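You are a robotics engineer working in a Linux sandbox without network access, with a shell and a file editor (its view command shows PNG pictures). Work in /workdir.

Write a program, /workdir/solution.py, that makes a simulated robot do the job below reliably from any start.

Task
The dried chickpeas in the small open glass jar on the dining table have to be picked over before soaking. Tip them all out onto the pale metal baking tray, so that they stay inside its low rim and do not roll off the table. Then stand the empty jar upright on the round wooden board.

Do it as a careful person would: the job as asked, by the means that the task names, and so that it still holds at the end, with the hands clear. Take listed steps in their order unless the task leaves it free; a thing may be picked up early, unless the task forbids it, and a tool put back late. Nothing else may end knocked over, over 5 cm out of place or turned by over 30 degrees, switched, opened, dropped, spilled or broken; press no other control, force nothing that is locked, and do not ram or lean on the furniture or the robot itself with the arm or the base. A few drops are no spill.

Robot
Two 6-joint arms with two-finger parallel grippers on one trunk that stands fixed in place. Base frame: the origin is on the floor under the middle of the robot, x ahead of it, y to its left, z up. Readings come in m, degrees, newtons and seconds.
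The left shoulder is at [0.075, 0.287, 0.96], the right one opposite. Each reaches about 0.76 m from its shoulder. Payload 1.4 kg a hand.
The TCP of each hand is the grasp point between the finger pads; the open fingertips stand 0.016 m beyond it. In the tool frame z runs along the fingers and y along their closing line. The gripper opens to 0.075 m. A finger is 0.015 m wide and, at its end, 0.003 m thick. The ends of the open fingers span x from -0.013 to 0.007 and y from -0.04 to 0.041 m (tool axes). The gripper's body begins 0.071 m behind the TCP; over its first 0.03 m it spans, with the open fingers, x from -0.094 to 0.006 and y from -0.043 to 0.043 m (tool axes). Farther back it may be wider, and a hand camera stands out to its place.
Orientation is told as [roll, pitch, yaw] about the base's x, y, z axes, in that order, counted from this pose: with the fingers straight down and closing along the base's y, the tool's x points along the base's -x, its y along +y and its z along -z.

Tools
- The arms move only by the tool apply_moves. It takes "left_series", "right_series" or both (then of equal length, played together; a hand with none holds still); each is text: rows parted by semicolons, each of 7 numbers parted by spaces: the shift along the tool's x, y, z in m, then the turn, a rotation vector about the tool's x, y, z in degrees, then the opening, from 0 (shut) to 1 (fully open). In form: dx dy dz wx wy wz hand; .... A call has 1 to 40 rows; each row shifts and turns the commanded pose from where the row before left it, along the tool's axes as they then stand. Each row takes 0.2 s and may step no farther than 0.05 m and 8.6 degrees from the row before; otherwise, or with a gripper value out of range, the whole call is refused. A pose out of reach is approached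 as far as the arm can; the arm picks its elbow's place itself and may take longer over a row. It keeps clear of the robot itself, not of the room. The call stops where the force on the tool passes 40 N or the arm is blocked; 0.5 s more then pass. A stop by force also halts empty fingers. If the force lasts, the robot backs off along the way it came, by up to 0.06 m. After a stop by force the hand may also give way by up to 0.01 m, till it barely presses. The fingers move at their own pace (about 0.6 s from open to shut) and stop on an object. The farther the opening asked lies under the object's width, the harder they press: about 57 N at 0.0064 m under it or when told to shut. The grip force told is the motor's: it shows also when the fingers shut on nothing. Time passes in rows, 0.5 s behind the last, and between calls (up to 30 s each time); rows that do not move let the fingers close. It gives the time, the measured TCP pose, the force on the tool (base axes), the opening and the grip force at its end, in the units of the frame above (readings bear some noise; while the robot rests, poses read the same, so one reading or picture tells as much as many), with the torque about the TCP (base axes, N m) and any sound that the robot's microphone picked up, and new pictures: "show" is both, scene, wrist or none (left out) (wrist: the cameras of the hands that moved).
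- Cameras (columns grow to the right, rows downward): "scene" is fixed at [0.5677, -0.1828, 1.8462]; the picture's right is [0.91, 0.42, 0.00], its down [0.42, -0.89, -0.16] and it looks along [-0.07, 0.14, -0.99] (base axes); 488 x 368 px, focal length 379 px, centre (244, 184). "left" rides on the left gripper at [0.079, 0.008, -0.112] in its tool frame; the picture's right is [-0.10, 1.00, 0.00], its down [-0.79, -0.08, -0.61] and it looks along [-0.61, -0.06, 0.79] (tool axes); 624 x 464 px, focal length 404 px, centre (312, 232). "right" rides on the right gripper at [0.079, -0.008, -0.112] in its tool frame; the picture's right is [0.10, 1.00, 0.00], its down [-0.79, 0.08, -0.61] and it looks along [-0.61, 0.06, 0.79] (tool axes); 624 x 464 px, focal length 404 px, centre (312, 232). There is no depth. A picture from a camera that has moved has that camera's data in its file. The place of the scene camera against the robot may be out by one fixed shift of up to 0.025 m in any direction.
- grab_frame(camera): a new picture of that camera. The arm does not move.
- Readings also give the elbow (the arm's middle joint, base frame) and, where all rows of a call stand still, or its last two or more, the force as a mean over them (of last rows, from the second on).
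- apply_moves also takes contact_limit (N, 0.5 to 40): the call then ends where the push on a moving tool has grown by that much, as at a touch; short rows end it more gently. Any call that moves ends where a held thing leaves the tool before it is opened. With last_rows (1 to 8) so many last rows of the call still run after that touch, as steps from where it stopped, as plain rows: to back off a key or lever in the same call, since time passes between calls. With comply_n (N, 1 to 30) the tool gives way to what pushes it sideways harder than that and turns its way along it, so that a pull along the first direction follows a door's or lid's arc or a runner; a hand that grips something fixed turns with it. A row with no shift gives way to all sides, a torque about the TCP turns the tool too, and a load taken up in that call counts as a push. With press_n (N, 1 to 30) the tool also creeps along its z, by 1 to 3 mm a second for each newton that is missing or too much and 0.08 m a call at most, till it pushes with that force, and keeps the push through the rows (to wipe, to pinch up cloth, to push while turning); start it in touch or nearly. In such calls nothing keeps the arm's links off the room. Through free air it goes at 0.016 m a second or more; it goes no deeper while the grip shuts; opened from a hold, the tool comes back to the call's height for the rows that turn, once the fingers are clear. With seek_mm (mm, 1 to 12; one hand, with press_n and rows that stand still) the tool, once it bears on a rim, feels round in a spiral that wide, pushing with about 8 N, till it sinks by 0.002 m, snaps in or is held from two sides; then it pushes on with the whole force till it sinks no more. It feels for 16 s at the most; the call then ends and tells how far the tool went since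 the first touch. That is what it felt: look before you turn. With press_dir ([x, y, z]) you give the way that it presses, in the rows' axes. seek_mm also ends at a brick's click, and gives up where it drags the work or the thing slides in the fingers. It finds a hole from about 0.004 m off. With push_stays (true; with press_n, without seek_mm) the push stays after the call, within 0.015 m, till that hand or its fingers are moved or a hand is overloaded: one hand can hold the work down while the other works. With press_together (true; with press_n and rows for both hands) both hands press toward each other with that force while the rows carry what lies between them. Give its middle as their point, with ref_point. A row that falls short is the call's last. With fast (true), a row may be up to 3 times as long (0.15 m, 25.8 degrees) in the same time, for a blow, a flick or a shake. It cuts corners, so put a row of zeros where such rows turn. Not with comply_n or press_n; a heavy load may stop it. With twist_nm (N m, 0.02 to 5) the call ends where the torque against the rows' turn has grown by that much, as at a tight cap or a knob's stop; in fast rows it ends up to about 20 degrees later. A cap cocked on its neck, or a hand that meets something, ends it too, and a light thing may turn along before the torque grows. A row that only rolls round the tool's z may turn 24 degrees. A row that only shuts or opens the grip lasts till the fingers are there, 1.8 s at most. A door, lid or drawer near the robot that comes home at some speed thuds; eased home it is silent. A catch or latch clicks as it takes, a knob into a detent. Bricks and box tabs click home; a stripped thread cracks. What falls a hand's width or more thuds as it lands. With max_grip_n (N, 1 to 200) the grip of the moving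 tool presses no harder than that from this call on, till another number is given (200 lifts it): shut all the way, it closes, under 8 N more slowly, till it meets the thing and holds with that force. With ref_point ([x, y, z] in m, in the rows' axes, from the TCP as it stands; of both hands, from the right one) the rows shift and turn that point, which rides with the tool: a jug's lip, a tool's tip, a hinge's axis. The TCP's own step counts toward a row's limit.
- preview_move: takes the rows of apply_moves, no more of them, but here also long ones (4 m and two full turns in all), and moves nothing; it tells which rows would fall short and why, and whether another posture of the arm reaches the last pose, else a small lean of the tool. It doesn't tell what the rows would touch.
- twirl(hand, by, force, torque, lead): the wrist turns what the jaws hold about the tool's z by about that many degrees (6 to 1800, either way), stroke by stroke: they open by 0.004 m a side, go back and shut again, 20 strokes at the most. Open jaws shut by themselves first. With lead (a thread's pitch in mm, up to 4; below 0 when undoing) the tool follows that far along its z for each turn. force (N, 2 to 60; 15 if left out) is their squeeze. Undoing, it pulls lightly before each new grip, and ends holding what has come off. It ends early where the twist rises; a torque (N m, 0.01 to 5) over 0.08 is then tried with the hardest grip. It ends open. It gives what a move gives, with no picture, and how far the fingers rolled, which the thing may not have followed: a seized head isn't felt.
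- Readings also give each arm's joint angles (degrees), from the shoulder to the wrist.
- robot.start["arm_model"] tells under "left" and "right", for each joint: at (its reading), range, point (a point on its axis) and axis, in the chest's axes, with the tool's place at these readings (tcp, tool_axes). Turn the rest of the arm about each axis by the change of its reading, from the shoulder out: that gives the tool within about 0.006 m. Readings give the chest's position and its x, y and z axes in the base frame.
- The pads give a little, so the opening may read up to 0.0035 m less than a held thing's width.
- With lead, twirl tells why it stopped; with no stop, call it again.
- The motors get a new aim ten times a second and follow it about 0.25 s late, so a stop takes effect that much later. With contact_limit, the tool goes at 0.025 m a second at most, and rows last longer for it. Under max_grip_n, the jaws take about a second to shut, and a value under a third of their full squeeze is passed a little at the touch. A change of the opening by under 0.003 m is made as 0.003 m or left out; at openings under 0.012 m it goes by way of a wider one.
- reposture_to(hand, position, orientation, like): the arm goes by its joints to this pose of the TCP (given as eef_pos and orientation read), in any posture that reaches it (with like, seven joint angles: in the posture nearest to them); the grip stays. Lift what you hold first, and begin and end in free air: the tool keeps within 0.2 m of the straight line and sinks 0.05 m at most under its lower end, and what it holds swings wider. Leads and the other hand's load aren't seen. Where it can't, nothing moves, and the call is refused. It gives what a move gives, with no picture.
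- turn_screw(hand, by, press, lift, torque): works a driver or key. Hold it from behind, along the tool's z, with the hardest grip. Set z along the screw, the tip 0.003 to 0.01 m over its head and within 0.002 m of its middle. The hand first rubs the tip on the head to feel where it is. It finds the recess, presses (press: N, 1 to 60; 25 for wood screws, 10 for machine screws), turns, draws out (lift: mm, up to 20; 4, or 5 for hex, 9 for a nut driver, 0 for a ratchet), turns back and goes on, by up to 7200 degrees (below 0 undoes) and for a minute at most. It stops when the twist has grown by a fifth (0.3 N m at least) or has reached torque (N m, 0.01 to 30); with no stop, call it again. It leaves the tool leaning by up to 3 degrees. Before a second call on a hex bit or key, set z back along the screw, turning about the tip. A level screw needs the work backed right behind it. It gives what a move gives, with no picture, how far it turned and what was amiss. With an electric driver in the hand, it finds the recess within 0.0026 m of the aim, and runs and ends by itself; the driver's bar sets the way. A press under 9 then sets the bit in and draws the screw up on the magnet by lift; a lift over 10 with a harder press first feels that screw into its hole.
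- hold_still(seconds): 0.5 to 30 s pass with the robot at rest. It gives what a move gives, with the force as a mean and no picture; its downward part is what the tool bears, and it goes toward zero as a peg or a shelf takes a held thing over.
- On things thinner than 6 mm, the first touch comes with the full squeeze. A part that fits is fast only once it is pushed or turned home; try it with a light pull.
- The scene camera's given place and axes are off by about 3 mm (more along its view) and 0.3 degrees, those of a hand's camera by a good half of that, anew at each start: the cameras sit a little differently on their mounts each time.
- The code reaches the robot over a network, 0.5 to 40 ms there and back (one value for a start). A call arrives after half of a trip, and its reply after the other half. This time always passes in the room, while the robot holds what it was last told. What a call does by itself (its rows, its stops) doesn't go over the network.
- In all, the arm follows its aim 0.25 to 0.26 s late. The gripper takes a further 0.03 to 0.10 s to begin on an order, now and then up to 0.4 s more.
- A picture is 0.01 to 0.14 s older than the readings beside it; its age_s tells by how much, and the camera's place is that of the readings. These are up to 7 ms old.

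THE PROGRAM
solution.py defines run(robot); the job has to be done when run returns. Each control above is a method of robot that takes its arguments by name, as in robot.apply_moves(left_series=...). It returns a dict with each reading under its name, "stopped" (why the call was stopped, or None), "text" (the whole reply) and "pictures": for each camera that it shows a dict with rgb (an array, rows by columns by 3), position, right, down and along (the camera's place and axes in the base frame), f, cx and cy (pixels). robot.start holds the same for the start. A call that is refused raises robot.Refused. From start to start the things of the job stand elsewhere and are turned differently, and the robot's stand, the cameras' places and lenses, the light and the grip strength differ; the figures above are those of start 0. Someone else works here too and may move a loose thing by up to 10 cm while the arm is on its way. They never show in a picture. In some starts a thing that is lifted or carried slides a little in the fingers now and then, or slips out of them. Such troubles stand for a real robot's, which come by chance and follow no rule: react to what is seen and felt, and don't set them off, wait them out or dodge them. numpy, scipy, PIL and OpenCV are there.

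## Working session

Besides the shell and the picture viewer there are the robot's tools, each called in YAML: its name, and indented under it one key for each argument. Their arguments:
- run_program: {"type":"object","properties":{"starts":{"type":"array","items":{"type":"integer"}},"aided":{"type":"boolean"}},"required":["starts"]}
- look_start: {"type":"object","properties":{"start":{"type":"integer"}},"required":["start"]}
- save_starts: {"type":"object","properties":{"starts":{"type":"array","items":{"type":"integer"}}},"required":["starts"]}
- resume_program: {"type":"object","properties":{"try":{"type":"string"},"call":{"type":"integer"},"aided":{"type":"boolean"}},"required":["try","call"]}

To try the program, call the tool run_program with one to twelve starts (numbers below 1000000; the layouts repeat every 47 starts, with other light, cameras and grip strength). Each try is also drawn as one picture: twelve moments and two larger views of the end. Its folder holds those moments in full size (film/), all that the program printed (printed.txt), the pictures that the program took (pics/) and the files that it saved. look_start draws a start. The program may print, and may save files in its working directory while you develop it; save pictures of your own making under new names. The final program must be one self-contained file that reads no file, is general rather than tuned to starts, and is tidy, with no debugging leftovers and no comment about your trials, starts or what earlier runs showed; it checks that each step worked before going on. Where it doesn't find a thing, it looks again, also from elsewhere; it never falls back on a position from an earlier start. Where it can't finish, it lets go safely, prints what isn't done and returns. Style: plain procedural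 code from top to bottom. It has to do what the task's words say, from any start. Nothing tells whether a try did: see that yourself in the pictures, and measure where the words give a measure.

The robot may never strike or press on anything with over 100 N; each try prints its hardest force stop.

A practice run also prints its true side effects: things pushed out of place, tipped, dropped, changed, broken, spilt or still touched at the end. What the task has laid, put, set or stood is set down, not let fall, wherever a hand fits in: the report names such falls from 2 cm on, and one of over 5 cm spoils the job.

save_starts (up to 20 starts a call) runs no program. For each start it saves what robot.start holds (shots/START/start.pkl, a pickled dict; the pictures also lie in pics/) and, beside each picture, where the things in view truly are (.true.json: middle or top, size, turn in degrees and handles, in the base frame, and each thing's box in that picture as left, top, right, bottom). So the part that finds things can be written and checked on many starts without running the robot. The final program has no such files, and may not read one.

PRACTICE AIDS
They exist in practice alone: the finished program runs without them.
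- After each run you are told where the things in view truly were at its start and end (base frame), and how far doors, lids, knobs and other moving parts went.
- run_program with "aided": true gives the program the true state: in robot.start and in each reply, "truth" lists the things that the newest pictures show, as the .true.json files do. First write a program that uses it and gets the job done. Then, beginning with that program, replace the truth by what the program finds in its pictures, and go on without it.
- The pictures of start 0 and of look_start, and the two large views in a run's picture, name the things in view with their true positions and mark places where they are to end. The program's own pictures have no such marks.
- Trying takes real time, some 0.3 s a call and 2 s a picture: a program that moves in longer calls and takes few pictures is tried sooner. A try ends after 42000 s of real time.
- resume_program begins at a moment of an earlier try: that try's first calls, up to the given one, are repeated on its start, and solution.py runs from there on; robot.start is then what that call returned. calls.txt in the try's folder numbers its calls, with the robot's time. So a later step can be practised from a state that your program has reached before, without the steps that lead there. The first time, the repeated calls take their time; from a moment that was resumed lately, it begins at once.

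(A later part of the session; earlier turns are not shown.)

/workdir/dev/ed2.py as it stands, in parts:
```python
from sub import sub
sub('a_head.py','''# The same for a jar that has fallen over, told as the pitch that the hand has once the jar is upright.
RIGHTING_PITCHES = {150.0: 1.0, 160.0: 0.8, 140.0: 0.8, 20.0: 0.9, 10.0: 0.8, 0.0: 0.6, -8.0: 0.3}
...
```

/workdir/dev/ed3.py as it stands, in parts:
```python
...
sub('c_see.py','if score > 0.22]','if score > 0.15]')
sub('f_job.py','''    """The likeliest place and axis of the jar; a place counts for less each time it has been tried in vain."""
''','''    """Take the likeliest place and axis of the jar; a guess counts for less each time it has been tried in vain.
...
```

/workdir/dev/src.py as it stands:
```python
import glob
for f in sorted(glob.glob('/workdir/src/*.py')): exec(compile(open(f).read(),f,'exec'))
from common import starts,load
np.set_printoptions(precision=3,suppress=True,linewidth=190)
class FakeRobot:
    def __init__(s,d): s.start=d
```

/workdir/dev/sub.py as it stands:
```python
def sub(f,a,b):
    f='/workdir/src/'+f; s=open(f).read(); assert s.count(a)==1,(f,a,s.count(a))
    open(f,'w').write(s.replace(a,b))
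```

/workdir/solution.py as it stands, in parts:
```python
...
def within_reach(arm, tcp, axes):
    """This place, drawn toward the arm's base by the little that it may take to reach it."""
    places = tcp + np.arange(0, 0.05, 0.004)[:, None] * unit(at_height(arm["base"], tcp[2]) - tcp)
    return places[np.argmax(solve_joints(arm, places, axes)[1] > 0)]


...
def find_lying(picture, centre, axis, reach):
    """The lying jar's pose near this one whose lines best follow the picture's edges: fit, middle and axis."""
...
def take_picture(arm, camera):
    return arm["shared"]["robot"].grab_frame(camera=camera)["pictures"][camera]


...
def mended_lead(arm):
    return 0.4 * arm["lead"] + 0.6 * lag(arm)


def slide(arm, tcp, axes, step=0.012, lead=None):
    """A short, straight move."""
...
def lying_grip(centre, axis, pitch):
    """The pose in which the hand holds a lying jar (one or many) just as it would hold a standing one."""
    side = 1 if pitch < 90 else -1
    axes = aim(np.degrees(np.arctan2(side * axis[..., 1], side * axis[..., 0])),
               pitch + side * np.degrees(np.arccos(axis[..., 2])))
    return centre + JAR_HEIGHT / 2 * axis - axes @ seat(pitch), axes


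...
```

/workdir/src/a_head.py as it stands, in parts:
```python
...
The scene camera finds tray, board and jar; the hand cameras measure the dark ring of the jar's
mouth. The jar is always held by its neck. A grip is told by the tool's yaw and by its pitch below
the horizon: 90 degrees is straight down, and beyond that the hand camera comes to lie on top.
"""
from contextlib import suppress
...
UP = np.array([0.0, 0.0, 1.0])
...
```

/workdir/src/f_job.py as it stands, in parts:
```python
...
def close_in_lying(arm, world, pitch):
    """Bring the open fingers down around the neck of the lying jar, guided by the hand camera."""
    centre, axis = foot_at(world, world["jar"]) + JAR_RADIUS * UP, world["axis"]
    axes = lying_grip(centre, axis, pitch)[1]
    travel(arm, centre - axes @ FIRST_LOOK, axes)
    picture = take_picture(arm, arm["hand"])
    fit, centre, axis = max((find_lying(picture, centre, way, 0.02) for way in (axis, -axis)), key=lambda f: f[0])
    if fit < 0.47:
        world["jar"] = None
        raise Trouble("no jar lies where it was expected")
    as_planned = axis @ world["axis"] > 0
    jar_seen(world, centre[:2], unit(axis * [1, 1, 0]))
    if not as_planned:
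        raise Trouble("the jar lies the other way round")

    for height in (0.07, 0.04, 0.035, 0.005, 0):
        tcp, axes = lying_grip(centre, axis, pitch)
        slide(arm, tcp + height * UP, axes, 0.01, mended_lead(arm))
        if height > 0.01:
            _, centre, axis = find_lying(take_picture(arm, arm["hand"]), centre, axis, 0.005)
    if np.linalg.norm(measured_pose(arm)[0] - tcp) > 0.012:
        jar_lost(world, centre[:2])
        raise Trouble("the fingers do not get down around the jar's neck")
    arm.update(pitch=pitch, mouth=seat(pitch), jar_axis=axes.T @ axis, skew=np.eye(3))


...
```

```bash
cd /workdir && for s in 20 40; do echo "=== $s"; awk '/FAR/{p=1} p' runs/032_start$s/trace.txt | grep -v "tray \[\|board \[\|carry " | cut -c1-170 | head -70; done
```

```text
=== 20
FAR [ 0.608 -0.422  0.791] [ 0.866 -0.5   -0.   ]
[121]  t 184.8 right x26 at [ 0.5968 -0.4224  0.8278] w 0.0710 gf 54 F [-14.6, 1.8, -1.8]
[122]  t 186.0 right x3 at [ 0.6008 -0.4196  0.8117] w 0.0710 gf 54 F [2.0, -0.1, -0.4]
[123]  t 186.9 right x2 at [ 0.6018 -0.4198  0.8071] w 0.0710 gf 54 F [0.3, -0.6, 0.4]
[124]  t 187.9 right x2 at [ 0.6018 -0.419   0.8003] w 0.0710 gf 54 F [1.2, 0.4, 1.4]
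[125]  t 188.8 right x2 at [ 0.6018 -0.4189  0.7932] w 0.0710 gf 54 F [0.6, -1.1, 1.2]
[126]  t 189.8 right x2 at [ 0.6022 -0.4195  0.7931] w 0.0710 gf 54 F [7.8, -1.8, 2.8]
[127]  t 190.7 right x2 at [ 0.6024 -0.4196  0.7926] w 0.0710 gf 54 F [11.6, -2.8, 5.5]
[128]  t 191.5 right x1 at [ 0.6021 -0.4195  0.7932] w 0.0710 gf 55 F [4.7, -0.7, 2.3]
[129]  t 193.0 right x5 at [ 0.6021 -0.42    0.7893] w 0.0749 gf 0 F [-1.5, 0.3, 1.1]
[130]  t 194.0 right x2 at [ 0.6174 -0.4257  0.8205] w 0.0749 gf 0 F [-11.0, 2.8, 0.6]
[131]  t 198.7 right x21 at [ 0.1615 -0.4723  1.1083] w 0.0749 gf 0 F [0.8, -0.2, -3.2]
[132] grab_frame scene TRUE jar [0.593, -0.446, 0.79] tilt 92
    changed guesses [(array([ 0.583, -0.459]), array([ 0.6088, -0.7934,  0.    ])), (array([ 0.601, -0.471]), array([0., 0., 1.]))]
    guess [ 0.583 -0.459] [ 0.6088 -0.7934  0.    ]
    lying grip 1.6 ('right', -20.0)
    lying grip 1.6 ('right', -20.0)
 == PICK right -20.0 [ 0.583 -0.459]
[133]  t 205.9 right x18 at [ 0.5303 -0.3884  0.9029] w 0.0749 gf 0 F [-11.5, 2.3, -1.8]
[134] grab_frame right TRUE jar [0.593, -0.446, 0.79] tilt 92
    lying 0.54 [ 0.6036 -0.4504  0.7963] heading -48 rise 3
    lying 0.49 [ 0.5953 -0.4424  0.8005] heading 133 rise 9
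[135]  t 210.6 right x10 at [ 0.602  -0.4418  0.8671] w 0.0749 gf 0 F [-14.6, 3.9, -2.1]
[136] grab_frame right TRUE jar [0.593, -0.446, 0.79] tilt 92
    lying 0.42 [ 0.6188 -0.4601  0.8012] heading -48 rise 2
Taking the job up again: a pose is out of the right arm's reach
[137]  t 212.4 right x1 at [ 0.599  -0.4409  0.8738] w 0.0749 gf 0 F [-11.8, 3.2, -1.3]
[138]  t 216.9 right x20 at [ 0.1615 -0.4728  1.1068] w 0.0749 gf 0 F [0.5, -0.4, -3.6]
[139] grab_frame scene TRUE jar [0.593, -0.446, 0.79] tilt 92
    lying grip 1.6 ('right', -35.0)
    lying grip 1.6 ('right', -35.0)
 == PICK right -35.0 [ 0.6036 -0.4504]
[140]  t 221.7 right x16 at [ 0.5269 -0.3664  0.8755] w 0.0749 gf 0 F [-8.3, -1.4, -0.9]
[141] grab_frame right TRUE jar [0.593, -0.446, 0.79] tilt 92
    lying 0.63 [ 0.6013 -0.448   0.8013] heading -48 rise 2
    lying 0.53 [ 0.5872 -0.4325  0.804 ] heading 133 rise 8
[142]  t 226.3 right x10 at [ 0.597  -0.4396  0.871 ] w 0.0749 gf 0 F [-13.3, 1.4, -0.4]
[143] grab_frame right TRUE jar [0.593, -0.446, 0.79] tilt 92
    lying 0.34 [ 0.5978 -0.4539  0.7983] heading -49 rise 2
[144]  t 228.9 right x4 at [ 0.5937 -0.4462  0.8409] w 0.0749 gf 0 F [5.2, -0.5, 1.4]
[145] grab_frame right TRUE jar [0.593, -0.446, 0.79] tilt 92
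    lying 0.54 [ 0.5955 -0.453   0.7985] heading -48 rise 2
[146]  t 230.9 right x1 at [ 0.5895 -0.4459  0.831 ] w 0.0749 gf 0 F [5.5, 0.2, 1.6]
[147] grab_frame right TRUE jar [0.593, -0.446, 0.79] tilt 92
    lying 0.51 [ 0.5966 -0.4527  0.7993] heading -47 rise 2
[148]  t 233.3 right x3 at [ 0.5914 -0.4457  0.8043] w 0.0749 gf 0 F [3.0, -0.6, 1.4]
[149]  t 234.0 right x1 at [ 0.591  -0.4452  0.7975] w 0.0749 gf 0 F [-0.1, 0.7, 3.3]
[150]  t 235.5 right x4 at [ 0.5911 -0.4453  0.7976] w 0.0718 gf 55 F [-2.6, 1.4, 2.2]
[151]  t 236.2 right x1 at [ 0.5915 -0.4434  0.798 ] w 0.0718 gf 55 F [6.7, -0.4, 2.5]
[152]  t 237.2 right x2 at [ 0.5915 -0.4432  0.7979] w 0.0718 gf 55 F [5.2, -0.8, 1.3]
[153]  t 237.9 right x1 at [ 0.5915 -0.4432  0.7979] w 0.0718 gf 55 F [5.2, -1.3, 2.1]
[154]  t 239.3 right x4 at [ 0.5806 -0.442   0.8102] w 0.0718 gf 55 F [0.4, 0.5, -2.6]
[155]  t 240.0 right x1 at [ 0.59   -0.4429  0.8325] w 0.0718 gf 55 F [-2.2, 0.2, -4.3]
[156] grab_frame right TRUE jar [0.593, -0.443, 0.822] tilt 93
   HELD mouth [-46.9   0.   28.9] depth 55.0 pitch -35 tilt 89 true-read [ -4.   7. -14.]
    lying grip 8.0 ('right', 150.0)
[157]  t 246.9 right x26 at [ 0.2959 -0.176   0.8308] w 0.0718 gf 54 F [-0.3, -1.0, -2.1]
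[158]  t 248.1 right x3 at [ 0.2904 -0.1753  0.8099] w 0.0718 gf 54 F [-1.3, -0.6, 0.7]
[159]  t 249.0 right x2 at [ 0.2911 -0.1753  0.8033] w 0.0718 gf 55 F [1.4, -0.4, 0.0]
[160]  t 250.0 right x2 at [ 0.2914 -0.175   0.797 ] w 0.0718 gf 55 F [-0.1, 0.0, 0.7]
[161]  t 250.9 right x2 at [ 0.2907 -0.1753  0.7935] w 0.0718 gf 54 F [-0.9, -0.3, 4.6]
[162]  t 251.9 right x2 at [ 0.2906 -0.1747  0.7927] w 0.0718 gf 55 F [-2.6, -3.5, 10.6]
[163]  t 252.8 right x2 at [ 0.2904 -0.1747  0.7917] w 0.0718 gf 54 F [-4.4, -6.4, 18.4]
[164]  t 253.6 right x1 at [ 0.2906 -0.1748  0.7927] w 0.0718 gf 54 F [-1.3, -3.4, 9.6]
[165]  t 255.1 right x5 at [ 0.291  -0.1731  0.7883] w 0.0749 gf 0 F [0.9, -0.9, 1.4]
[166]  t 256.9 right x6 at [ 0.2857 -0.1483  0.8677] w 0.0749 gf 0 F [-1.6, -1.8, -2.2]
[167]  t 258.0 right x3 at [ 0.2865 -0.1486  0.9118] w 0.0749 gf 0 F [0.5, 0.7, -4.3]
[168]  t 265.4 right x34 at [ 0.1626 -0.472   1.1076] w 0.0749 gf 0 F [-0.2, -1.4, 1.6]
[169] grab_frame scene TRUE jar [0.289, -0.177, 0.79] tilt 92
    lying grip 1.6 ('right', -20.0)
=== 40
FAR [0.528 0.01  0.791] [0.9659 0.2588 0.    ]
[173]  t 314.4 right x11 at [0.5198 0.0078 0.8404] w 0.0711 gf 59 F [-7.8, -5.2, -2.3]
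[174]  t 315.5 right x3 at [0.5202 0.0079 0.8072] w 0.0711 gf 59 F [-12.1, -8.9, -1.5]
[175]  t 316.4 right x2 at [0.5214 0.0092 0.8059] w 0.0711 gf 59 F [0.3, 0.8, 0.1]
[176]  t 317.4 right x2 at [0.5196 0.0078 0.7961] w 0.0711 gf 59 F [-2.2, -1.3, -0.5]
[177]  t 318.3 right x2 at [0.5206 0.0086 0.7912] w 0.0711 gf 59 F [-4.8, -3.5, 0.4]
[178]  t 319.3 right x2 at [0.5213 0.0092 0.7876] w 0.0711 gf 59 F [-0.8, -1.6, 1.0]
[179]  t 320.2 right x2 at [0.5214 0.0092 0.7876] w 0.0711 gf 59 F [4.1, 2.9, 3.8]
[180]  t 321.1 right x2 at [0.5219 0.0095 0.7864] w 0.0711 gf 59 F [3.3, 2.9, 4.1]
[181]  t 321.9 right x1 at [0.5218 0.0095 0.7866] w 0.0711 gf 60 F [-0.5, -0.1, 2.1]
[182]  t 323.8 right x5 at [0.5219 0.0096 0.7871] w 0.0750 gf 0 F [0.5, 0.0, -0.4]
[183]  t 324.8 right x2 at [0.535  0.0153 0.8139] w 0.0750 gf 0 F [-7.8, -4.5, 1.5]
[184]  t 325.5 right x1 at [0.5336 0.0139 0.8179] w 0.0750 gf 0 F [-3.1, -2.6, 0.3]
[185]  t 332.7 right x33 at [ 0.1622 -0.4735  1.1074] w 0.0750 gf 0 F [0.7, 2.5, -5.6]
[186] grab_frame scene TRUE jar [0.527, -0.031, 0.79] tilt 92
    changed guesses [(array([ 0.512, -0.03 ]), array([ 0.9659, -0.2588,  0.    ])), (array([ 0.497, -0.027]), array([0., 0., 1.]))]
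    guess [ 0.512 -0.03 ] [ 0.9659 -0.2588  0.    ]
    lying grip 1.6 ('right', -20.0)
    lying grip 1.6 ('right', -20.0)
 == PICK right -20.0 [ 0.512 -0.03 ]
[187]  t 341.0 right x26 at [ 0.4299 -0.0094  0.9005] w 0.0750 gf 0 F [-2.8, -1.6, -0.5]
[188] grab_frame right TRUE jar [0.527, -0.031, 0.79] tilt 92
    lying 0.56 [ 0.5331 -0.0325  0.7769] heading -15 rise -7
    lying 0.35 [ 0.5228 -0.0294  0.7825] heading 168 rise 6
Taking the job up again: a pose is out of the right arm's reach
[189]  t 344.2 right x1 at [ 0.4295 -0.0082  0.9118] w 0.0750 gf 0 F [-4.2, -5.4, -1.4]
[190]  t 349.1 right x22 at [ 0.1614 -0.4749  1.1076] w 0.0750 gf 0 F [-0.6, -0.2, -2.0]
[191] grab_frame scene TRUE jar [0.527, -0.031, 0.79] tilt 92
    lying grip 1.6 ('right', -35.0)
    lying grip 1.6 ('right', -35.0)
 == PICK right -35.0 [ 0.5331 -0.0325]
[192]  t 355.9 right x27 at [ 0.424  -0.0066  0.874 ] w 0.0750 gf 0 F [-2.1, -4.5, 1.1]
[193] grab_frame right TRUE jar [0.527, -0.031, 0.79] tilt 92
    lying 0.57 [ 0.5316 -0.031   0.7843] heading -14 rise -3
    lying 0.52 [ 0.5149 -0.0272  0.7838] heading 167 rise 10
[194]  t 360.9 right x11 at [ 0.5236 -0.0268  0.8536] w 0.0750 gf 0 F [-6.0, -3.4, -1.3]
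[195] grab_frame right TRUE jar [0.527, -0.031, 0.79] tilt 92
    lying 0.46 [ 0.5319 -0.0351  0.7855] heading -14 rise -4
[196]  t 363.3 right x3 at [ 0.5237 -0.0316  0.8271] w 0.0750 gf 0 F [1.4, 2.3, 1.3]
[197] grab_frame right TRUE jar [0.527, -0.031, 0.79] tilt 92
    lying 0.50 [ 0.5327 -0.0341  0.7884] heading -13 rise -4
[198]  t 365.3 right x1 at [ 0.5241 -0.0312  0.8238] w 0.0750 gf 0 F [-0.8, 0.7, 1.3]
[199] grab_frame right TRUE jar [0.527, -0.031, 0.79] tilt 92
    lying 0.47 [ 0.531  -0.0334  0.7882] heading -13 rise -4
[200]  t 367.9 right x4 at [ 0.5217 -0.0319  0.7916] w 0.0750 gf 0 F [-5.4, -3.1, 1.6]
[201]  t 368.6 right x1 at [ 0.5212 -0.0311  0.7857] w 0.0750 gf 0 F [1.0, 2.2, 1.6]
[202]  t 370.1 right x4 at [ 0.5212 -0.0305  0.7857] w 0.0714 gf 59 F [0.8, 0.4, 3.3]
[203]  t 370.9 right x1 at [ 0.5199 -0.0293  0.7863] w 0.0714 gf 58 F [8.2, 4.2, 1.7]
[204]  t 371.8 right x2 at [ 0.5198 -0.0294  0.7861] w 0.0714 gf 58 F [5.6, 3.2, 2.0]
[205]  t 372.6 right x1 at [ 0.5198 -0.0294  0.786 ] w 0.0714 gf 58 F [5.6, 2.2, 3.1]
[206]  t 373.9 right x4 at [ 0.5108 -0.0365  0.7975] w 0.0714 gf 58 F [0.2, -0.7, -4.5]
[207]  t 374.7 right x1 at [ 0.5208 -0.0295  0.8263] w 0.0714 gf 58 F [9.0, 6.0, -3.8]
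[208] grab_frame right TRUE jar [0.526, -0.03, 0.829] tilt 92
   HELD mouth [-46.9   0.   28.9] depth 55.0 pitch -35 tilt 94 true-read [-5.  2.  0.]
    lying grip 8.0 ('right', 150.0)
[209]  t 381.5 right x26 at [ 0.4196 -0.0785  0.8309] w 0.0714 gf 58 F [0.3, 0.9, -1.6]
[210]  t 382.6 right x3 at [ 0.4193 -0.0781  0.8162] w 0.0711 gf 56 F [0.4, 0.3, 0.5]
[211]  t 383.6 right x2 at [ 0.4193 -0.0783  0.8096] w 0.0711 gf 56 F [-0.9, 0.1, 0.8]
[212]  t 384.5 right x2 at [ 0.4201 -0.078   0.8045] w 0.0711 gf 56 F [-0.2, 0.5, 1.1]
[213]  t 385.4 right x2 at [ 0.4196 -0.0781  0.7988] w 0.0711 gf 56 F [-0.4, 1.1, 0.7]
[214]  t 386.4 right x2 at [ 0.42   -0.0783  0.7917] w 0.0711 gf 57 F [-1.3, 0.8, 1.4]
[215]  t 387.3 right x2 at [ 0.4202 -0.0779  0.789 ] w 0.0711 gf 56 F [0.7, 0.5, 2.1]
[216]  t 388.3 right x2 at [ 0.4202 -0.0778  0.7887] w 0.0711 gf 56 F [-1.2, -0.4, 5.6]
[217]  t 389.2 right x2 at [ 0.4207 -0.0773  0.7877] w 0.0711 gf 56 F [-3.0, -1.0, 7.4]
[218]  t 389.9 right x1 at [ 0.4206 -0.0771  0.788 ] w 0.0711 gf 57 F [-0.9, 0.6, 4.7]
[219]  t 391.5 right x5 at [ 0.4248 -0.0748  0.7889] w 0.0750 gf 0 F [-1.1, -0.5, 3.3]
[220]  t 393.2 right x6 at [ 0.4169 -0.0547  0.8583] w 0.0750 gf 0 F [-0.4, -0.5, -2.1]
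[221]  t 394.6 right x4 at [ 0.4157 -0.0542  0.9128] w 0.0750 gf 0 F [-0.9, -0.3, -1.7]
[222]  t 402.3 right x36 at [ 0.1628 -0.4758  1.1062] w 0.0750 gf 0 F [0.5, 0.4, -1.5]
[223] grab_frame scene TRUE jar [0.421, -0.071, 0.79] tilt 92
```

```bash
cd /workdir/dev && cat sub.py && python3 - <<'E'
from sub import sub
sub('f_job.py','''    for height in (0.07, 0.04, 0.035, 0.005, 0):
        tcp, axes = lying_grip(centre, axis, pitch)
        slide(arm, tcp + height * UP, axes, 0.01, mended_lead(arm))
        if height > 0.01:
            _, centre, axis = find_lying(take_picture(arm, arm["hand"]), centre, axis, 0.005)
''','''    for height in (0.07, 0.04, 0.035):
        tcp, axes = lying_grip(centre, axis, pitch)
        slide(arm, within_reach(arm, tcp + height * UP, axes), axes, 0.01, mended_lead(arm))
        _, centre, axis = find_lying(take_picture(arm, arm["hand"]), centre, axis, 0.005)
    tcp, axes = lying_grip(centre, axis, pitch)
    for height in (0.005, 0):
        slide(arm, tcp + height * UP, axes, 0.01, mended_lead(arm))
''')
sub('a_head.py','''mouth. The jar is always held by its neck. A grip is told by the tool's yaw and by its pitch below
the horizon: 90 degrees is straight down, and beyond that the hand camera comes to lie on top.
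''','''mouth. The jar is held by its neck. A grip is told by the tool's yaw and by its pitch below the
horizon: 90 degrees is straight down, and beyond that the hand camera comes to lie on top.
After every step the job is taken up from what can be seen, so a jar that has been moved, has
slipped or has fallen over is found again, and stood up if need be.
''')
E
cd /workdir && dev/build.sh log && python3 -c "import solution" && grep -n "def stand_on_board" solution.py
```

```text
def sub(f,a,b):
    f='/workdir/src/'+f; s=open(f).read(); assert s.count(a)==1,(f,a,s.count(a))
    open(f,'w').write(s.replace(a,b))
1174:def stand_on_board(arms, world):
```

run_program:
  starts: [564,565,566,567,568,569,570,571,572,573,574,575]

```text
start 564: the program ran to its end; ended at 240 s after 173 calls; force stops 0; side effects: none; picture: runs/033_start564/film.png
truly, at the start (base frame, m): jelly jar middle [0.523, -0.089, 0.8], turned -144.0 degrees; baking tray middle [0.742, -0.149, 0.764], turned 45.0 degrees; round serving board middle [0.509, 0.198, 0.763], turned 45.0 degrees; far table leaf middle [0.414, 0.399, 0.72], slid to 0.0 (shut 0.0, open 0.3)
truly, at the end (base frame, m): jelly jar middle [0.498, 0.199, 0.816], turned -90.0 degrees; baking tray middle [0.742, -0.149, 0.764], turned 45.0 degrees; round serving board middle [0.509, 0.198, 0.763], turned 45.0 degrees; wicker flower vase middle [0.506, 0.583, 0.919], turned 45.0 degrees
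truly, parts that move: far table leaf slides from 0 (shut) to 300 (open) mm: 0 at the start, 0 to 0 on the way, 0 at the end; near table leaf slides from 0 (shut) to 300 (open) mm: 0 at the start, 0 to 0 on the way, 0 at the end
Taking the job up again: a pose is out of the right arm's reach
Taking the job up again: the right arm was stopped: stopped in row 7 (right hand): the held thing left the too
Taking the job up again: a pose is out of the right arm's reach
Done: the chickpeas lie on the tray and the empty jar stands on the board.

start 565: the program ran to its end; ended at 117 s after 91 calls; force stops 0; side effects: none; picture: runs/033_start565/film.png
truly, at the start (base frame, m): jelly jar middle [0.283, 0.061, 0.8], turned 63.0 degrees; baking tray middle [0.672, -0.078, 0.764], turned 45.0 degrees; round serving board middle [0.438, 0.269, 0.763], turned 45.0 degrees
truly, at the end (base frame, m): jelly jar middle [0.426, 0.253, 0.816], turned 85.0 degrees; baking tray middle [0.672, -0.078, 0.764], turned 45.0 degrees; round serving board middle [0.438, 0.269, 0.763], turned 45.0 degrees; wicker flower vase middle [0.435, 0.654, 0.919], turned 45.0 degrees
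Done: the chickpeas lie on the tray and the empty jar stands on the board.

start 566: the program ran to its end; ended at 125 s after 94 calls; force stops 0; side effects: none; picture: runs/033_start566/film.png
truly, at the start (base frame, m): jelly jar middle [0.372, -0.043, 0.8], turned -115.0 degrees; baking tray middle [0.636, -0.113, 0.764], turned 45.0 degrees; round serving board middle [0.403, 0.233, 0.763], turned 45.0 degrees
truly, at the end (base frame, m): jelly jar middle [0.42, 0.216, 0.816], turned -105.0 degrees; baking tray middle [0.636, -0.113, 0.764], turned 45.0 degrees; round serving board middle [0.403, 0.233, 0.763], turned 45.0 degrees; wicker flower vase middle [0.4, 0.618, 0.919], turned 45.0 degrees
Taking the job up again: the jar is not where it was expected
Done: the chickpeas lie on the tray and the empty jar stands on the board.

start 567: the program ran to its end; ended at 129 s after 95 calls; force stops 0; side effects: none; picture: runs/033_start567/film.png
truly, at the start (base frame, m): jelly jar middle [0.368, 0.033, 0.8], turned 111.0 degrees; baking tray middle [0.707, -0.113, 0.764], turned 45.0 degrees; round serving board middle [0.474, 0.233, 0.763], turned 45.0 degrees
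truly, at the end (base frame, m): jelly jar middle [0.489, 0.232, 0.816], turned 140.0 degrees; baking tray middle [0.707, -0.113, 0.764], turned 45.0 degrees; round serving board middle [0.474, 0.233, 0.763], turned 45.0 degrees; wicker flower vase middle [0.471, 0.618, 0.919], turned 45.0 degrees
truly, parts that move: far table leaf slides from 0 (shut) to 300 (open) mm: 0 at the start, 0 to 0 on the way, 0 at the end
Taking the job up again: the jar is not where it was expected
Done: the chickpeas lie on the tray and the empty jar stands on the board.

start 568: the program ran to its end; ended at 117 s after 92 calls; force stops 0; side effects: none; picture: runs/033_start568/film.png
truly, at the start (base frame, m): jelly jar middle [0.371, -0.035, 0.8], turned -27.0 degrees; baking tray middle [0.672, -0.149, 0.764], turned 45.0 degrees; round serving board middle [0.438, 0.198, 0.763], turned 45.0 degrees
truly, at the end (base frame, m): jelly jar middle [0.438, 0.194, 0.816], turned -5.0 degrees; baking tray middle [0.672, -0.149, 0.764], turned 45.0 degrees; round serving board middle [0.438, 0.198, 0.763], turned 45.0 degrees; wicker flower vase middle [0.436, 0.583, 0.919], turned 45.0 degrees
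Done: the chickpeas lie on the tray and the empty jar stands on the board.

start 569: the program ran to its end; ended at 115 s after 90 calls; force stops 0; side effects: none; picture: runs/033_start569/film.png
truly, at the start (base frame, m): jelly jar middle [0.359, 0.034, 0.8], turned -176.0 degrees; baking tray middle [0.707, -0.113, 0.764], turned 45.0 degrees; round serving board middle [0.474, 0.233, 0.763], turned 45.0 degrees; far table leaf middle [0.378, 0.435, 0.72], slid to 0.0 (shut 0.0, open 0.3)
truly, at the end (base frame, m): jelly jar middle [0.49, 0.217, 0.816], turned -155.0 degrees; baking tray middle [0.707, -0.113, 0.764], turned 45.0 degrees; round serving board middle [0.474, 0.233, 0.763], turned 45.0 degrees; wicker flower vase middle [0.471, 0.618, 0.919], turned 45.0 degrees
truly, parts that move: far table leaf slides from 0 (shut) to 300 (open) mm: 0 at the start, 0 to 0 on the way, 0 at the end
Done: the chickpeas lie on the tray and the empty jar stands on the board.

start 570: the program ran to its end; ended at 132 s after 103 calls; force stops 0; side effects: none; picture: runs/033_start570/film.png
truly, at the start (base frame, m): jelly jar middle [0.407, 0.014, 0.8], turned 101.0 degrees; baking tray middle [0.742, -0.078, 0.764], turned 45.0 degrees; round serving board middle [0.509, 0.269, 0.763], turned 45.0 degrees; far table leaf middle [0.414, 0.47, 0.72], slid to 0.0 (shut 0.0, open 0.3)
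truly, at the end (base frame, m): jelly jar middle [0.508, 0.263, 0.816], turned 141.0 degrees; baking tray middle [0.742, -0.078, 0.764], turned 45.0 degrees; round serving board middle [0.509, 0.269, 0.763], turned 45.0 degrees; wicker flower vase middle [0.506, 0.653, 0.919], turned 45.0 degrees
truly, parts that move: far table leaf slides from 0 (shut) to 300 (open) mm: 0 at the start, 0 to 0 on the way, 0 at the end
Taking the job up again: the jar stands elsewhere
Done: the chickpeas lie on the tray and the empty jar stands on the board.

start 571: the program ran to its end; ended at 134 s after 97 calls; force stops 0; side effects: none; picture: runs/033_start571/film.png
truly, at the start (base frame, m): jelly jar middle [0.443, -0.059, 0.8], turned 79.0 degrees; baking tray middle [0.707, -0.113, 0.764], turned 45.0 degrees; round serving board middle [0.474, 0.233, 0.763], turned 45.0 degrees
truly, at the end (base frame, m): jelly jar middle [0.485, 0.228, 0.816], turned 103.0 degrees; baking tray middle [0.707, -0.113, 0.764], turned 45.0 degrees; round serving board middle [0.474, 0.233, 0.763], turned 45.0 degrees; wicker flower vase middle [0.471, 0.618, 0.919], turned 45.0 degrees
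truly, parts that move: near table leaf slides from 0 (shut) to 300 (open) mm: 0 at the start, 0 to 0 on the way, 0 at the end
Taking the job up again: the jar is not where it was expected
Done: the chickpeas lie on the tray and the empty jar stands on the board.

start 572: the program ran to its end; ended at 318 s after 219 calls; force stops 0; side effects: none; picture: runs/033_start572/film.png
truly, at the start (base frame, m): jelly jar middle [0.391, -0.101, 0.8], turned -156.0 degrees; baking tray middle [0.672, -0.149, 0.764], turned 45.0 degrees; round serving board middle [0.438, 0.198, 0.763], turned 45.0 degrees
truly, at the end (base frame, m): jelly jar middle [0.432, 0.206, 0.816], turned -145.0 degrees; baking tray middle [0.672, -0.149, 0.764], turned 45.0 degrees; round serving board middle [0.438, 0.198, 0.763], turned 45.0 degrees; wicker flower vase middle [0.436, 0.583, 0.919], turned 45.0 degrees
Taking the job up again: the right arm was stopped: stopped in row 4 (right hand): the held thing left the too
Taking the job up again: the left arm was stopped: stopped in row 1 (left hand): the held thing left the tool;
Taking the job up again: the fingers missed the jar's neck
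Taking the job up again: the jar is not where it was expected
Done: the chickpeas lie on the tray and the empty jar stands on the board.

start 573: the program ran to its end; ended at 128 s after 101 calls; force stops 0; side effects: none; picture: runs/033_start573/film.png
truly, at the start (base frame, m): jelly jar middle [0.324, 0.055, 0.8], turned -144.0 degrees; baking tray middle [0.707, -0.113, 0.764], turned 45.0 degrees; round serving board middle [0.474, 0.233, 0.763], turned 45.0 degrees
truly, at the end (base frame, m): jelly jar middle [0.49, 0.218, 0.816], turned -123.0 degrees; baking tray middle [0.707, -0.113, 0.764], turned 45.0 degrees; round serving board middle [0.474, 0.233, 0.763], turned 45.0 degrees; wicker flower vase middle [0.471, 0.618, 0.919], turned 45.0 degrees
Taking the job up again: the jar is not where it was expected
Done: the chickpeas lie on the tray and the empty jar stands on the board.

start 574: the program ran to its end; ended at 118 s after 88 calls; force stops 0; side effects: none; picture: runs/033_start574/film.png
truly, at the start (base frame, m): jelly jar middle [0.484, -0.07, 0.8], turned -56.0 degrees; baking tray middle [0.778, -0.113, 0.764], turned 45.0 degrees; round serving board middle [0.441, 0.183, 0.763], turned -132.0 degrees
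truly, at the end (base frame, m): jelly jar middle [0.452, 0.176, 0.816], turned -29.0 degrees; baking tray middle [0.778, -0.113, 0.764], turned 45.0 degrees; round serving board middle [0.441, 0.183, 0.763], turned -132.0 degrees; wicker flower vase middle [0.542, 0.618, 0.919], turned 45.0 degrees
truly, parts that move: far table leaf slides from 0 (shut) to 300 (open) mm: 0 at the start, 0 to 0 on the way, 0 at the end
Done: the chickpeas lie on the tray and the empty jar stands on the board.

start 575: the program ran to its end; ended at 128 s after 97 calls; force stops 0; side effects: none; picture: runs/033_start575/film.png
truly, at the start (base frame, m): jelly jar middle [0.379, 0.025, 0.8], turned 37.0 degrees; baking tray middle [0.707, -0.113, 0.764], turned 45.0 degrees; round serving board middle [0.474, 0.233, 0.763], turned 45.0 degrees
truly, at the end (base frame, m): jelly jar middle [0.468, 0.216, 0.816], turned 53.0 degrees; baking tray middle [0.707, -0.113, 0.764], turned 45.0 degrees; round serving board middle [0.474, 0.233, 0.763], turned 45.0 degrees; wicker flower vase middle [0.471, 0.618, 0.919], turned 45.0 degrees
truly, parts that move: far table leaf slides from 0 (shut) to 300 (open) mm: 0 at the start, 0 to 0 on the way, 0 at the end
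Taking the job up again: the jar stands elsewhere
Done: the chickpeas lie on the tray and the empty jar stands on the board.
```

```bash
cd /workdir/dev && cat verify.py && python3 verify.py ../pics/v033.png ../runs/033_* ; cd ..; grep -v "tray \[\|board \[\|carry \|   ring\|sight " runs/033_start564/trace.txt | cut -c1-200 | head -130
```

```text
# per run: tray plan view, whole last scene picture, and the last hand picture of the jar (cropped)
from src import *
from ends import pic
import sys,glob,re,os
from PIL import Image,ImageDraw
runs=sys.argv[2:]; cols=3; cw,ch=620,250
W=Image.new('RGB',(cols*cw,-(-len(runs)//cols)*ch))
for i,r in enumerate(runs):
    X,Y=i%cols*cw,i//cols*ch
    p=pic(sorted(glob.glob(r+'/pics/*_scene.png'))[-1]); t=find_flat_thing(p,'tray')
    g=np.stack(np.meshgrid(np.arange(-175,175),np.arange(-125,125)),-1)*.0015*[1,-1]
    im=Image.fromarray(cv2.remap(p['rgb'],*np.moveaxis(project(p,at_height(g@flat_turn(t['yaw']).T+t['at'],TABLE+.006)).astype(np.float32),-1,0),cv2.INTER_CUBIC)); d=ImageDraw.Draw(im)
    d.text((3,3),r.split('/')[-1],fill=(0,0,255)); W.paste(im,(X,Y))
    h=sorted(glob.glob(r+'/pics/*_left.png')+glob.glob(r+'/pics/*_right.png'))[-1]
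    W.paste(Image.open(h).convert('RGB').crop((200,0,425,210)).resize((268,250)),(X+350,Y))
W.save(sys.argv[1])
[1]  t 4.2 right x18 at [ 0.1583 -0.4732  1.1107] w 0.0750 gf 0 F [1.8, 1.3, 2.1]
[2]  t 6.7 left x10 at [0.2554 0.3325 1.1103] w 0.0750 gf 0 F [1.7, -1.2, 2.2]
[3] grab_frame scene
    pea guesses [array([ 0.504, -0.082])]
    guess [ 0.504 -0.082] [0. 0. 1.]
 == PICK right 152.0 [ 0.504 -0.082]
[4]  t 12.9 right x27 at [ 0.5053 -0.086   0.9311] w 0.0750 gf 0 F [-5.0, -8.9, 0.3]
[5] grab_frame right
[6]  t 15.3 right x7 at [ 0.5387 -0.0779  0.8855] w 0.0750 gf 0 F [-1.3, 0.0, 1.9]
[7] grab_frame right
[8]  t 16.3 right x1 at [ 0.5396 -0.08    0.8719] w 0.0750 gf 0 F [5.5, 8.3, -3.1]
[9] grab_frame right
[10]  t 18.0 right x5 at [ 0.5422 -0.0801  0.8518] w 0.0750 gf 0 F [-0.9, -0.9, 2.4]
[11] grab_frame right
[12]  t 18.9 right x1 at [ 0.5424 -0.0802  0.8423] w 0.0750 gf 0 F [3.7, 4.9, -2.5]
[13] grab_frame right
[14]  t 20.0 right x2 at [ 0.5401 -0.0807  0.8444] w 0.0750 gf 0 F [4.0, 4.3, 0.4]
[15] grab_frame right
Taking the job up again: a pose is out of the right arm's reach
[16]  t 22.1 right x7 at [ 0.541  -0.0815  0.9363] w 0.0750 gf 0 F [0.5, 0.3, 0.1]
[17]  t 30.7 right x40 at [ 0.1746 -0.4865  1.1044] w 0.0750 gf 0 F [2.3, -0.6, 1.6]
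[18]  t 31.6 right x2 at [ 0.1608 -0.4763  1.1116] w 0.0750 gf 0 F [1.8, -0.9, 3.7]
[19] grab_frame scene
 == PICK right 152.0 [ 0.5377 -0.079 ]
[20]  t 37.6 right x26 at [ 0.5401 -0.0822  0.9333] w 0.0750 gf 0 F [-5.7, -9.2, 0.3]
[21] grab_frame right
[22]  t 39.8 right x6 at [ 0.5339 -0.0869  0.8796] w 0.0750 gf 0 F [0.9, -0.9, 1.6]
[23] grab_frame right
[24]  t 40.7 right x1 at [ 0.5333 -0.0841  0.878 ] w 0.0750 gf 0 F [-7.3, -10.9, 2.3]
[25] grab_frame right
[26]  t 41.7 right x1 at [ 0.5357 -0.0814  0.8787] w 0.0750 gf 0 F [2.9, 5.2, 0.3]
[27] grab_frame right
[28]  t 43.2 right x4 at [ 0.5355 -0.0809  0.8511] w 0.0750 gf 0 F [-3.7, -6.2, 1.4]
[29] grab_frame right
[30]  t 44.1 right x1 at [ 0.535  -0.0811  0.8471] w 0.0750 gf 0 F [-3.8, -5.8, 2.4]
[31] grab_frame right
[32]  t 45.7 right x4 at [ 0.535  -0.0809  0.8476] w 0.0587 gf 4 F [-2.2, -3.5, 1.4]
[33]  t 46.5 right x1 at [ 0.535  -0.0806  0.8474] w 0.0587 gf 4 F [-3.9, -5.3, 3.7]
[34]  t 47.4 right x2 at [ 0.5359 -0.0805  0.8495] w 0.0558 gf 56 F [-1.0, -0.5, 3.0]
[35]  t 48.1 right x1 at [ 0.5359 -0.0805  0.8495] w 0.0558 gf 56 F [-0.2, 0.5, 2.3]
[36]  t 49.5 right x4 at [ 0.5326 -0.0834  0.8642] w 0.0558 gf 57 F [3.6, 3.2, -5.2]
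[37]  t 50.5 right x1 at [ 0.536  -0.0796  0.89  ] w 0.0558 gf 56 F [-1.4, -2.9, -2.6]
[38] grab_frame right
   HELD mouth [ 1.5 -0.7 -3.9] depth 3.0 pitch 156 tilt 8 true-read None
   spot [ 0.664 -0.182] 2.5 152.5 True
[39]  t 54.0 right x7 at [ 0.6337 -0.1891  0.9004] w 0.0000 gf 43 F [-0.6, 0.4, -0.3] STOPPED stopped in row 7 (right hand): the held thing left the tool; the commanded pose is now the measured one
Taking the job up again: the right arm was stopped: stopped in row 7 (right hand): the held thing left the tool; the commanded pose is now the measured one
[40]  t 55.2 right x3 at [ 0.6322 -0.1903  0.9243] w 0.0000 gf 44 F [2.3, 1.7, -2.2]
[41]  t 56.5 right x1 at [ 0.632  -0.1901  0.9242] w 0.0750 gf 0 F [1.0, -0.1, -0.5]
[42]  t 57.5 right x2 at [ 0.6349 -0.1892  0.9531] w 0.0750 gf 0 F [6.6, 3.4, -1.0]
[43]  t 66.0 right x40 at [ 0.1598 -0.4755  1.1107] w 0.0750 gf 0 F [2.2, 0.6, 1.7]
[44] grab_frame scene
    pea guesses [array([ 0.312, -0.574]), array([ 0.176, -0.438])]
    changed guesses [(array([ 0.6057, -0.1691]), array([0., 0., 1.])), (array([ 0.5967, -0.1571]), array([ 0.7071, -0.7071,  0.    ]))]
    guess [ 0.6057 -0.1691] [0. 0. 1.]
 == PICK right 152.0 [ 0.6057 -0.1691]
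[45]  t 73.3 right x25 at [ 0.6063 -0.1725  0.9394] w 0.0750 gf 0 F [-8.6, -8.1, 0.6]
[46] grab_frame right
Taking the job up again: a pose is out of the right arm's reach
[47]  t 74.5 right x1 at [ 0.6062 -0.1722  0.9418] w 0.0750 gf 0 F [7.0, 5.6, -0.7]
[48]  t 83.0 right x40 at [ 0.159  -0.4753  1.1115] w 0.0750 gf 0 F [1.2, 1.1, -1.9]
[49] grab_frame scene
 == PICK right 50.0 [ 0.6308 -0.1676]
[50]  t 87.6 right x19 at [ 0.5858 -0.1799  0.9239] w 0.0750 gf 0 F [-10.0, -1.9, -2.1]
[51] grab_frame right
[52]  t 90.0 right x7 at [ 0.6144 -0.1807  0.8644] w 0.0750 gf 0 F [-8.0, -1.8, -0.5]
[53] grab_frame right
[54]  t 90.9 right x1 at [ 0.6171 -0.1775  0.8646] w 0.0750 gf 0 F [-6.1, -1.3, 0.0]
[55] grab_frame right
[56]  t 92.5 right x4 at [ 0.6328 -0.1739  0.836 ] w 0.0750 gf 0 F [-8.1, -2.7, 0.1]
[57] grab_frame right
[58]  t 94.0 right x4 at [ 0.6348 -0.1736  0.8375] w 0.0580 gf 0 F [-2.2, -0.8, -0.6]
[59]  t 94.7 right x1 at [ 0.6376 -0.1732  0.8358] w 0.0580 gf 0 F [1.8, 1.4, 2.1]
[60]  t 96.5 right x2 at [ 0.6387 -0.1735  0.8338] w 0.0529 gf 56 F [1.2, -0.4, 1.9]
[61]  t 97.2 right x1 at [ 0.6387 -0.1735  0.8338] w 0.0529 gf 57 F [1.1, 0.4, 1.1]
[62]  t 98.5 right x4 at [ 0.6321 -0.1758  0.8529] w 0.0529 gf 57 F [-1.7, 0.6, -3.4]
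[63]  t 99.3 right x1 at [ 0.6365 -0.1741  0.8638] w 0.0529 gf 57 F [8.1, 1.7, -2.0]
[64] grab_frame right
   HELD mouth [ 1.  -1.5 -9. ] depth 5.9 pitch 47 tilt 8 true-read None
[65]  t 101.8 right x9 at [ 0.5015 -0.0329  0.8746] w 0.0527 gf 57 F [6.5, 4.2, -2.4]
 == SET [ 0.496 -0.038  0.755]
[66] grab_frame right
   HELD mouth [ 9.7 -1.4 -5.9] depth -1.0 pitch 53 tilt 4 true-read None
[67]  t 102.7 right x1 at [ 0.5042 -0.0302  0.8824] w 0.0529 gf 57 F [-3.3, -2.0, -4.6]
[68]  t 103.8 right x3 at [ 0.5077 -0.0289  0.8777] w 0.0529 gf 57 F [-2.1, -0.9, -0.5]
[69]  t 104.7 right x2 at [ 0.5081 -0.0281  0.8714] w 0.0529 gf 57 F [4.4, 2.6, -0.5]
[70]  t 105.7 right x2 at [ 0.5073 -0.0282  0.8651] w 0.0529 gf 58 F [3.6, 1.0, -0.4]
[71]  t 106.6 right x2 at [ 0.5077 -0.0281  0.8589] w 0.0529 gf 57 F [0.3, -0.8, -0.3]
[72]  t 107.6 right x2 at [ 0.5082 -0.028   0.8537] w 0.0529 gf 57 F [1.1, 0.5, 0.7]
[73]  t 108.5 right x2 at [ 0.5072 -0.0284  0.8463] w 0.0529 gf 57 F [-2.3, -1.6, -0.2]
[74]  t 109.5 right x2 at [ 0.5086 -0.0276  0.842 ] w 0.0529 gf 57 F [0.2, -0.6, 0.2]
[75]  t 110.4 right x2 at [ 0.5093 -0.0274  0.8419] w 0.0529 gf 57 F [0.3, 0.3, 3.7]
[76]  t 111.4 right x2 at [ 0.5119 -0.0257  0.8407] w 0.0529 gf 57 F [-0.7, -0.2, 3.3]
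[77]  t 112.1 right x1 at [ 0.512  -0.0258  0.8408] w 0.0529 gf 57 F [-0.9, -0.8, 1.4]
[78]  t 113.9 right x5 at [ 0.5151 -0.0238  0.8427] w 0.0746 gf 0 F [-1.0, -0.6, 1.1]
[79]  t 115.6 right x6 at [ 0.4759 -0.0419  0.9137] w 0.0746 gf 0 F [5.5, 2.0, 0.2]
[80] grab_frame right
[81]  t 121.1 right x24 at [ 0.159  -0.4747  1.109 ] w 0.0746 gf 0 F [0.9, 2.2, -3.0]
[82] grab_frame scene
 == PICK right 152.0 [ 0.5066 -0.028 ]
[83]  t 127.5 right x28 at [ 0.5096 -0.0332  0.9329] w 0.0746 gf 0 F [-5.2, -9.2, 0.1]
[84] grab_frame right
[85]  t 129.6 right x6 at [ 0.5113 -0.0195  0.8794] w 0.0746 gf 0 F [-1.1, -3.0, 0.9]
[86] grab_frame right
[87]  t 130.6 right x1 at [ 0.5147 -0.0131  0.8805] w 0.0746 gf 0 F [-3.7, -6.3, 1.3]
[88] grab_frame right
[89]  t 132.1 right x4 at [ 0.5141 -0.0115  0.8505] w 0.0746 gf 0 F [-3.9, -6.4, 3.1]
[90] grab_frame right
[91]  t 134.0 right x4 at [ 0.5141 -0.0114  0.8466] w 0.0614 gf 25 F [-1.4, -3.8, -0.3]
[92]  t 134.7 right x1 at [ 0.5141 -0.0114  0.8463] w 0.0612 gf 25 F [-4.0, -8.0, 3.6]
[93]  t 136.1 right x2 at [ 0.5154 -0.0101  0.8549] w 0.0536 gf 57 F [2.6, 7.5, -0.2]
[94]  t 136.8 right x1 at [ 0.5149 -0.0105  0.8536] w 0.0537 gf 57 F [-1.8, -3.3, 2.5]
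[95]  t 138.4 right x5 at [ 0.5123 -0.0125  0.867 ] w 0.0537 gf 56 F [0.1, 1.0, -3.4]
[96]  t 139.1 right x1 at [ 0.515  -0.0094  0.8949] w 0.0537 gf 57 F [0.8, -0.2, -4.6]
[97] grab_frame right
   HELD mouth [-0.2 -0.3 -1.9] depth 0.5 pitch 159 tilt 9 true-read None
   spot [ 0.664 -0.182] 2.5 152.5 True
[98]  t 142.4 right x9 at [ 0.6312 -0.1887  0.8847] w 0.0537 gf 57 F [8.8, 8.2, -4.7]
[99] grab_frame scene
[100] grab_frame right
   HELD mouth [ 1.1 -0.5 -2.6] depth 1.9 pitch 160 tilt 5 true-read None
[101]  t 144.0 right x4 at [ 0.6288 -0.1913  0.8867] w 0.0536 gf 56 F [1.2, 0.5, -3.2]
[102]  t 145.4 right x4 at [ 0.631  -0.1942  0.8906] w 0.0536 gf 56 F [2.5, 2.0, -3.6]
[103]  t 146.7 right x4 at [ 0.6287 -0.2011  0.8823] w 0.0536 gf 56 F [-3.4, -1.4, -3.3]
[104]  t 148.1 right x4 at [ 0.6318 -0.2034  0.8756] w 0.0536 gf 56 F [8.7, 3.6, -3.4]
[105]  t 149.4 right x4 at [ 0.6436 -0.1915  0.8681] w 0.0536 gf 56 F [-12.4, -3.8, -2.7]
[106]  t 150.8 right x4 at [ 0.6608 -0.1762  0.8391] w 0.0536 gf 56 F [-10.1, -2.4, -2.0]
   swings [-4.6534  4.6534] margin 0.119
[107]  t 152.7 right x7 at [ 0.6774 -0.2188  0.829 ] w 0.0536 gf 56 F [-8.1, -0.7, -1.7]
[108]  t 154.7 right x7 at [ 0.6632 -0.1133  0.8219] w 0.0536 gf 56 F [-12.9, -3.6, -1.1]
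```

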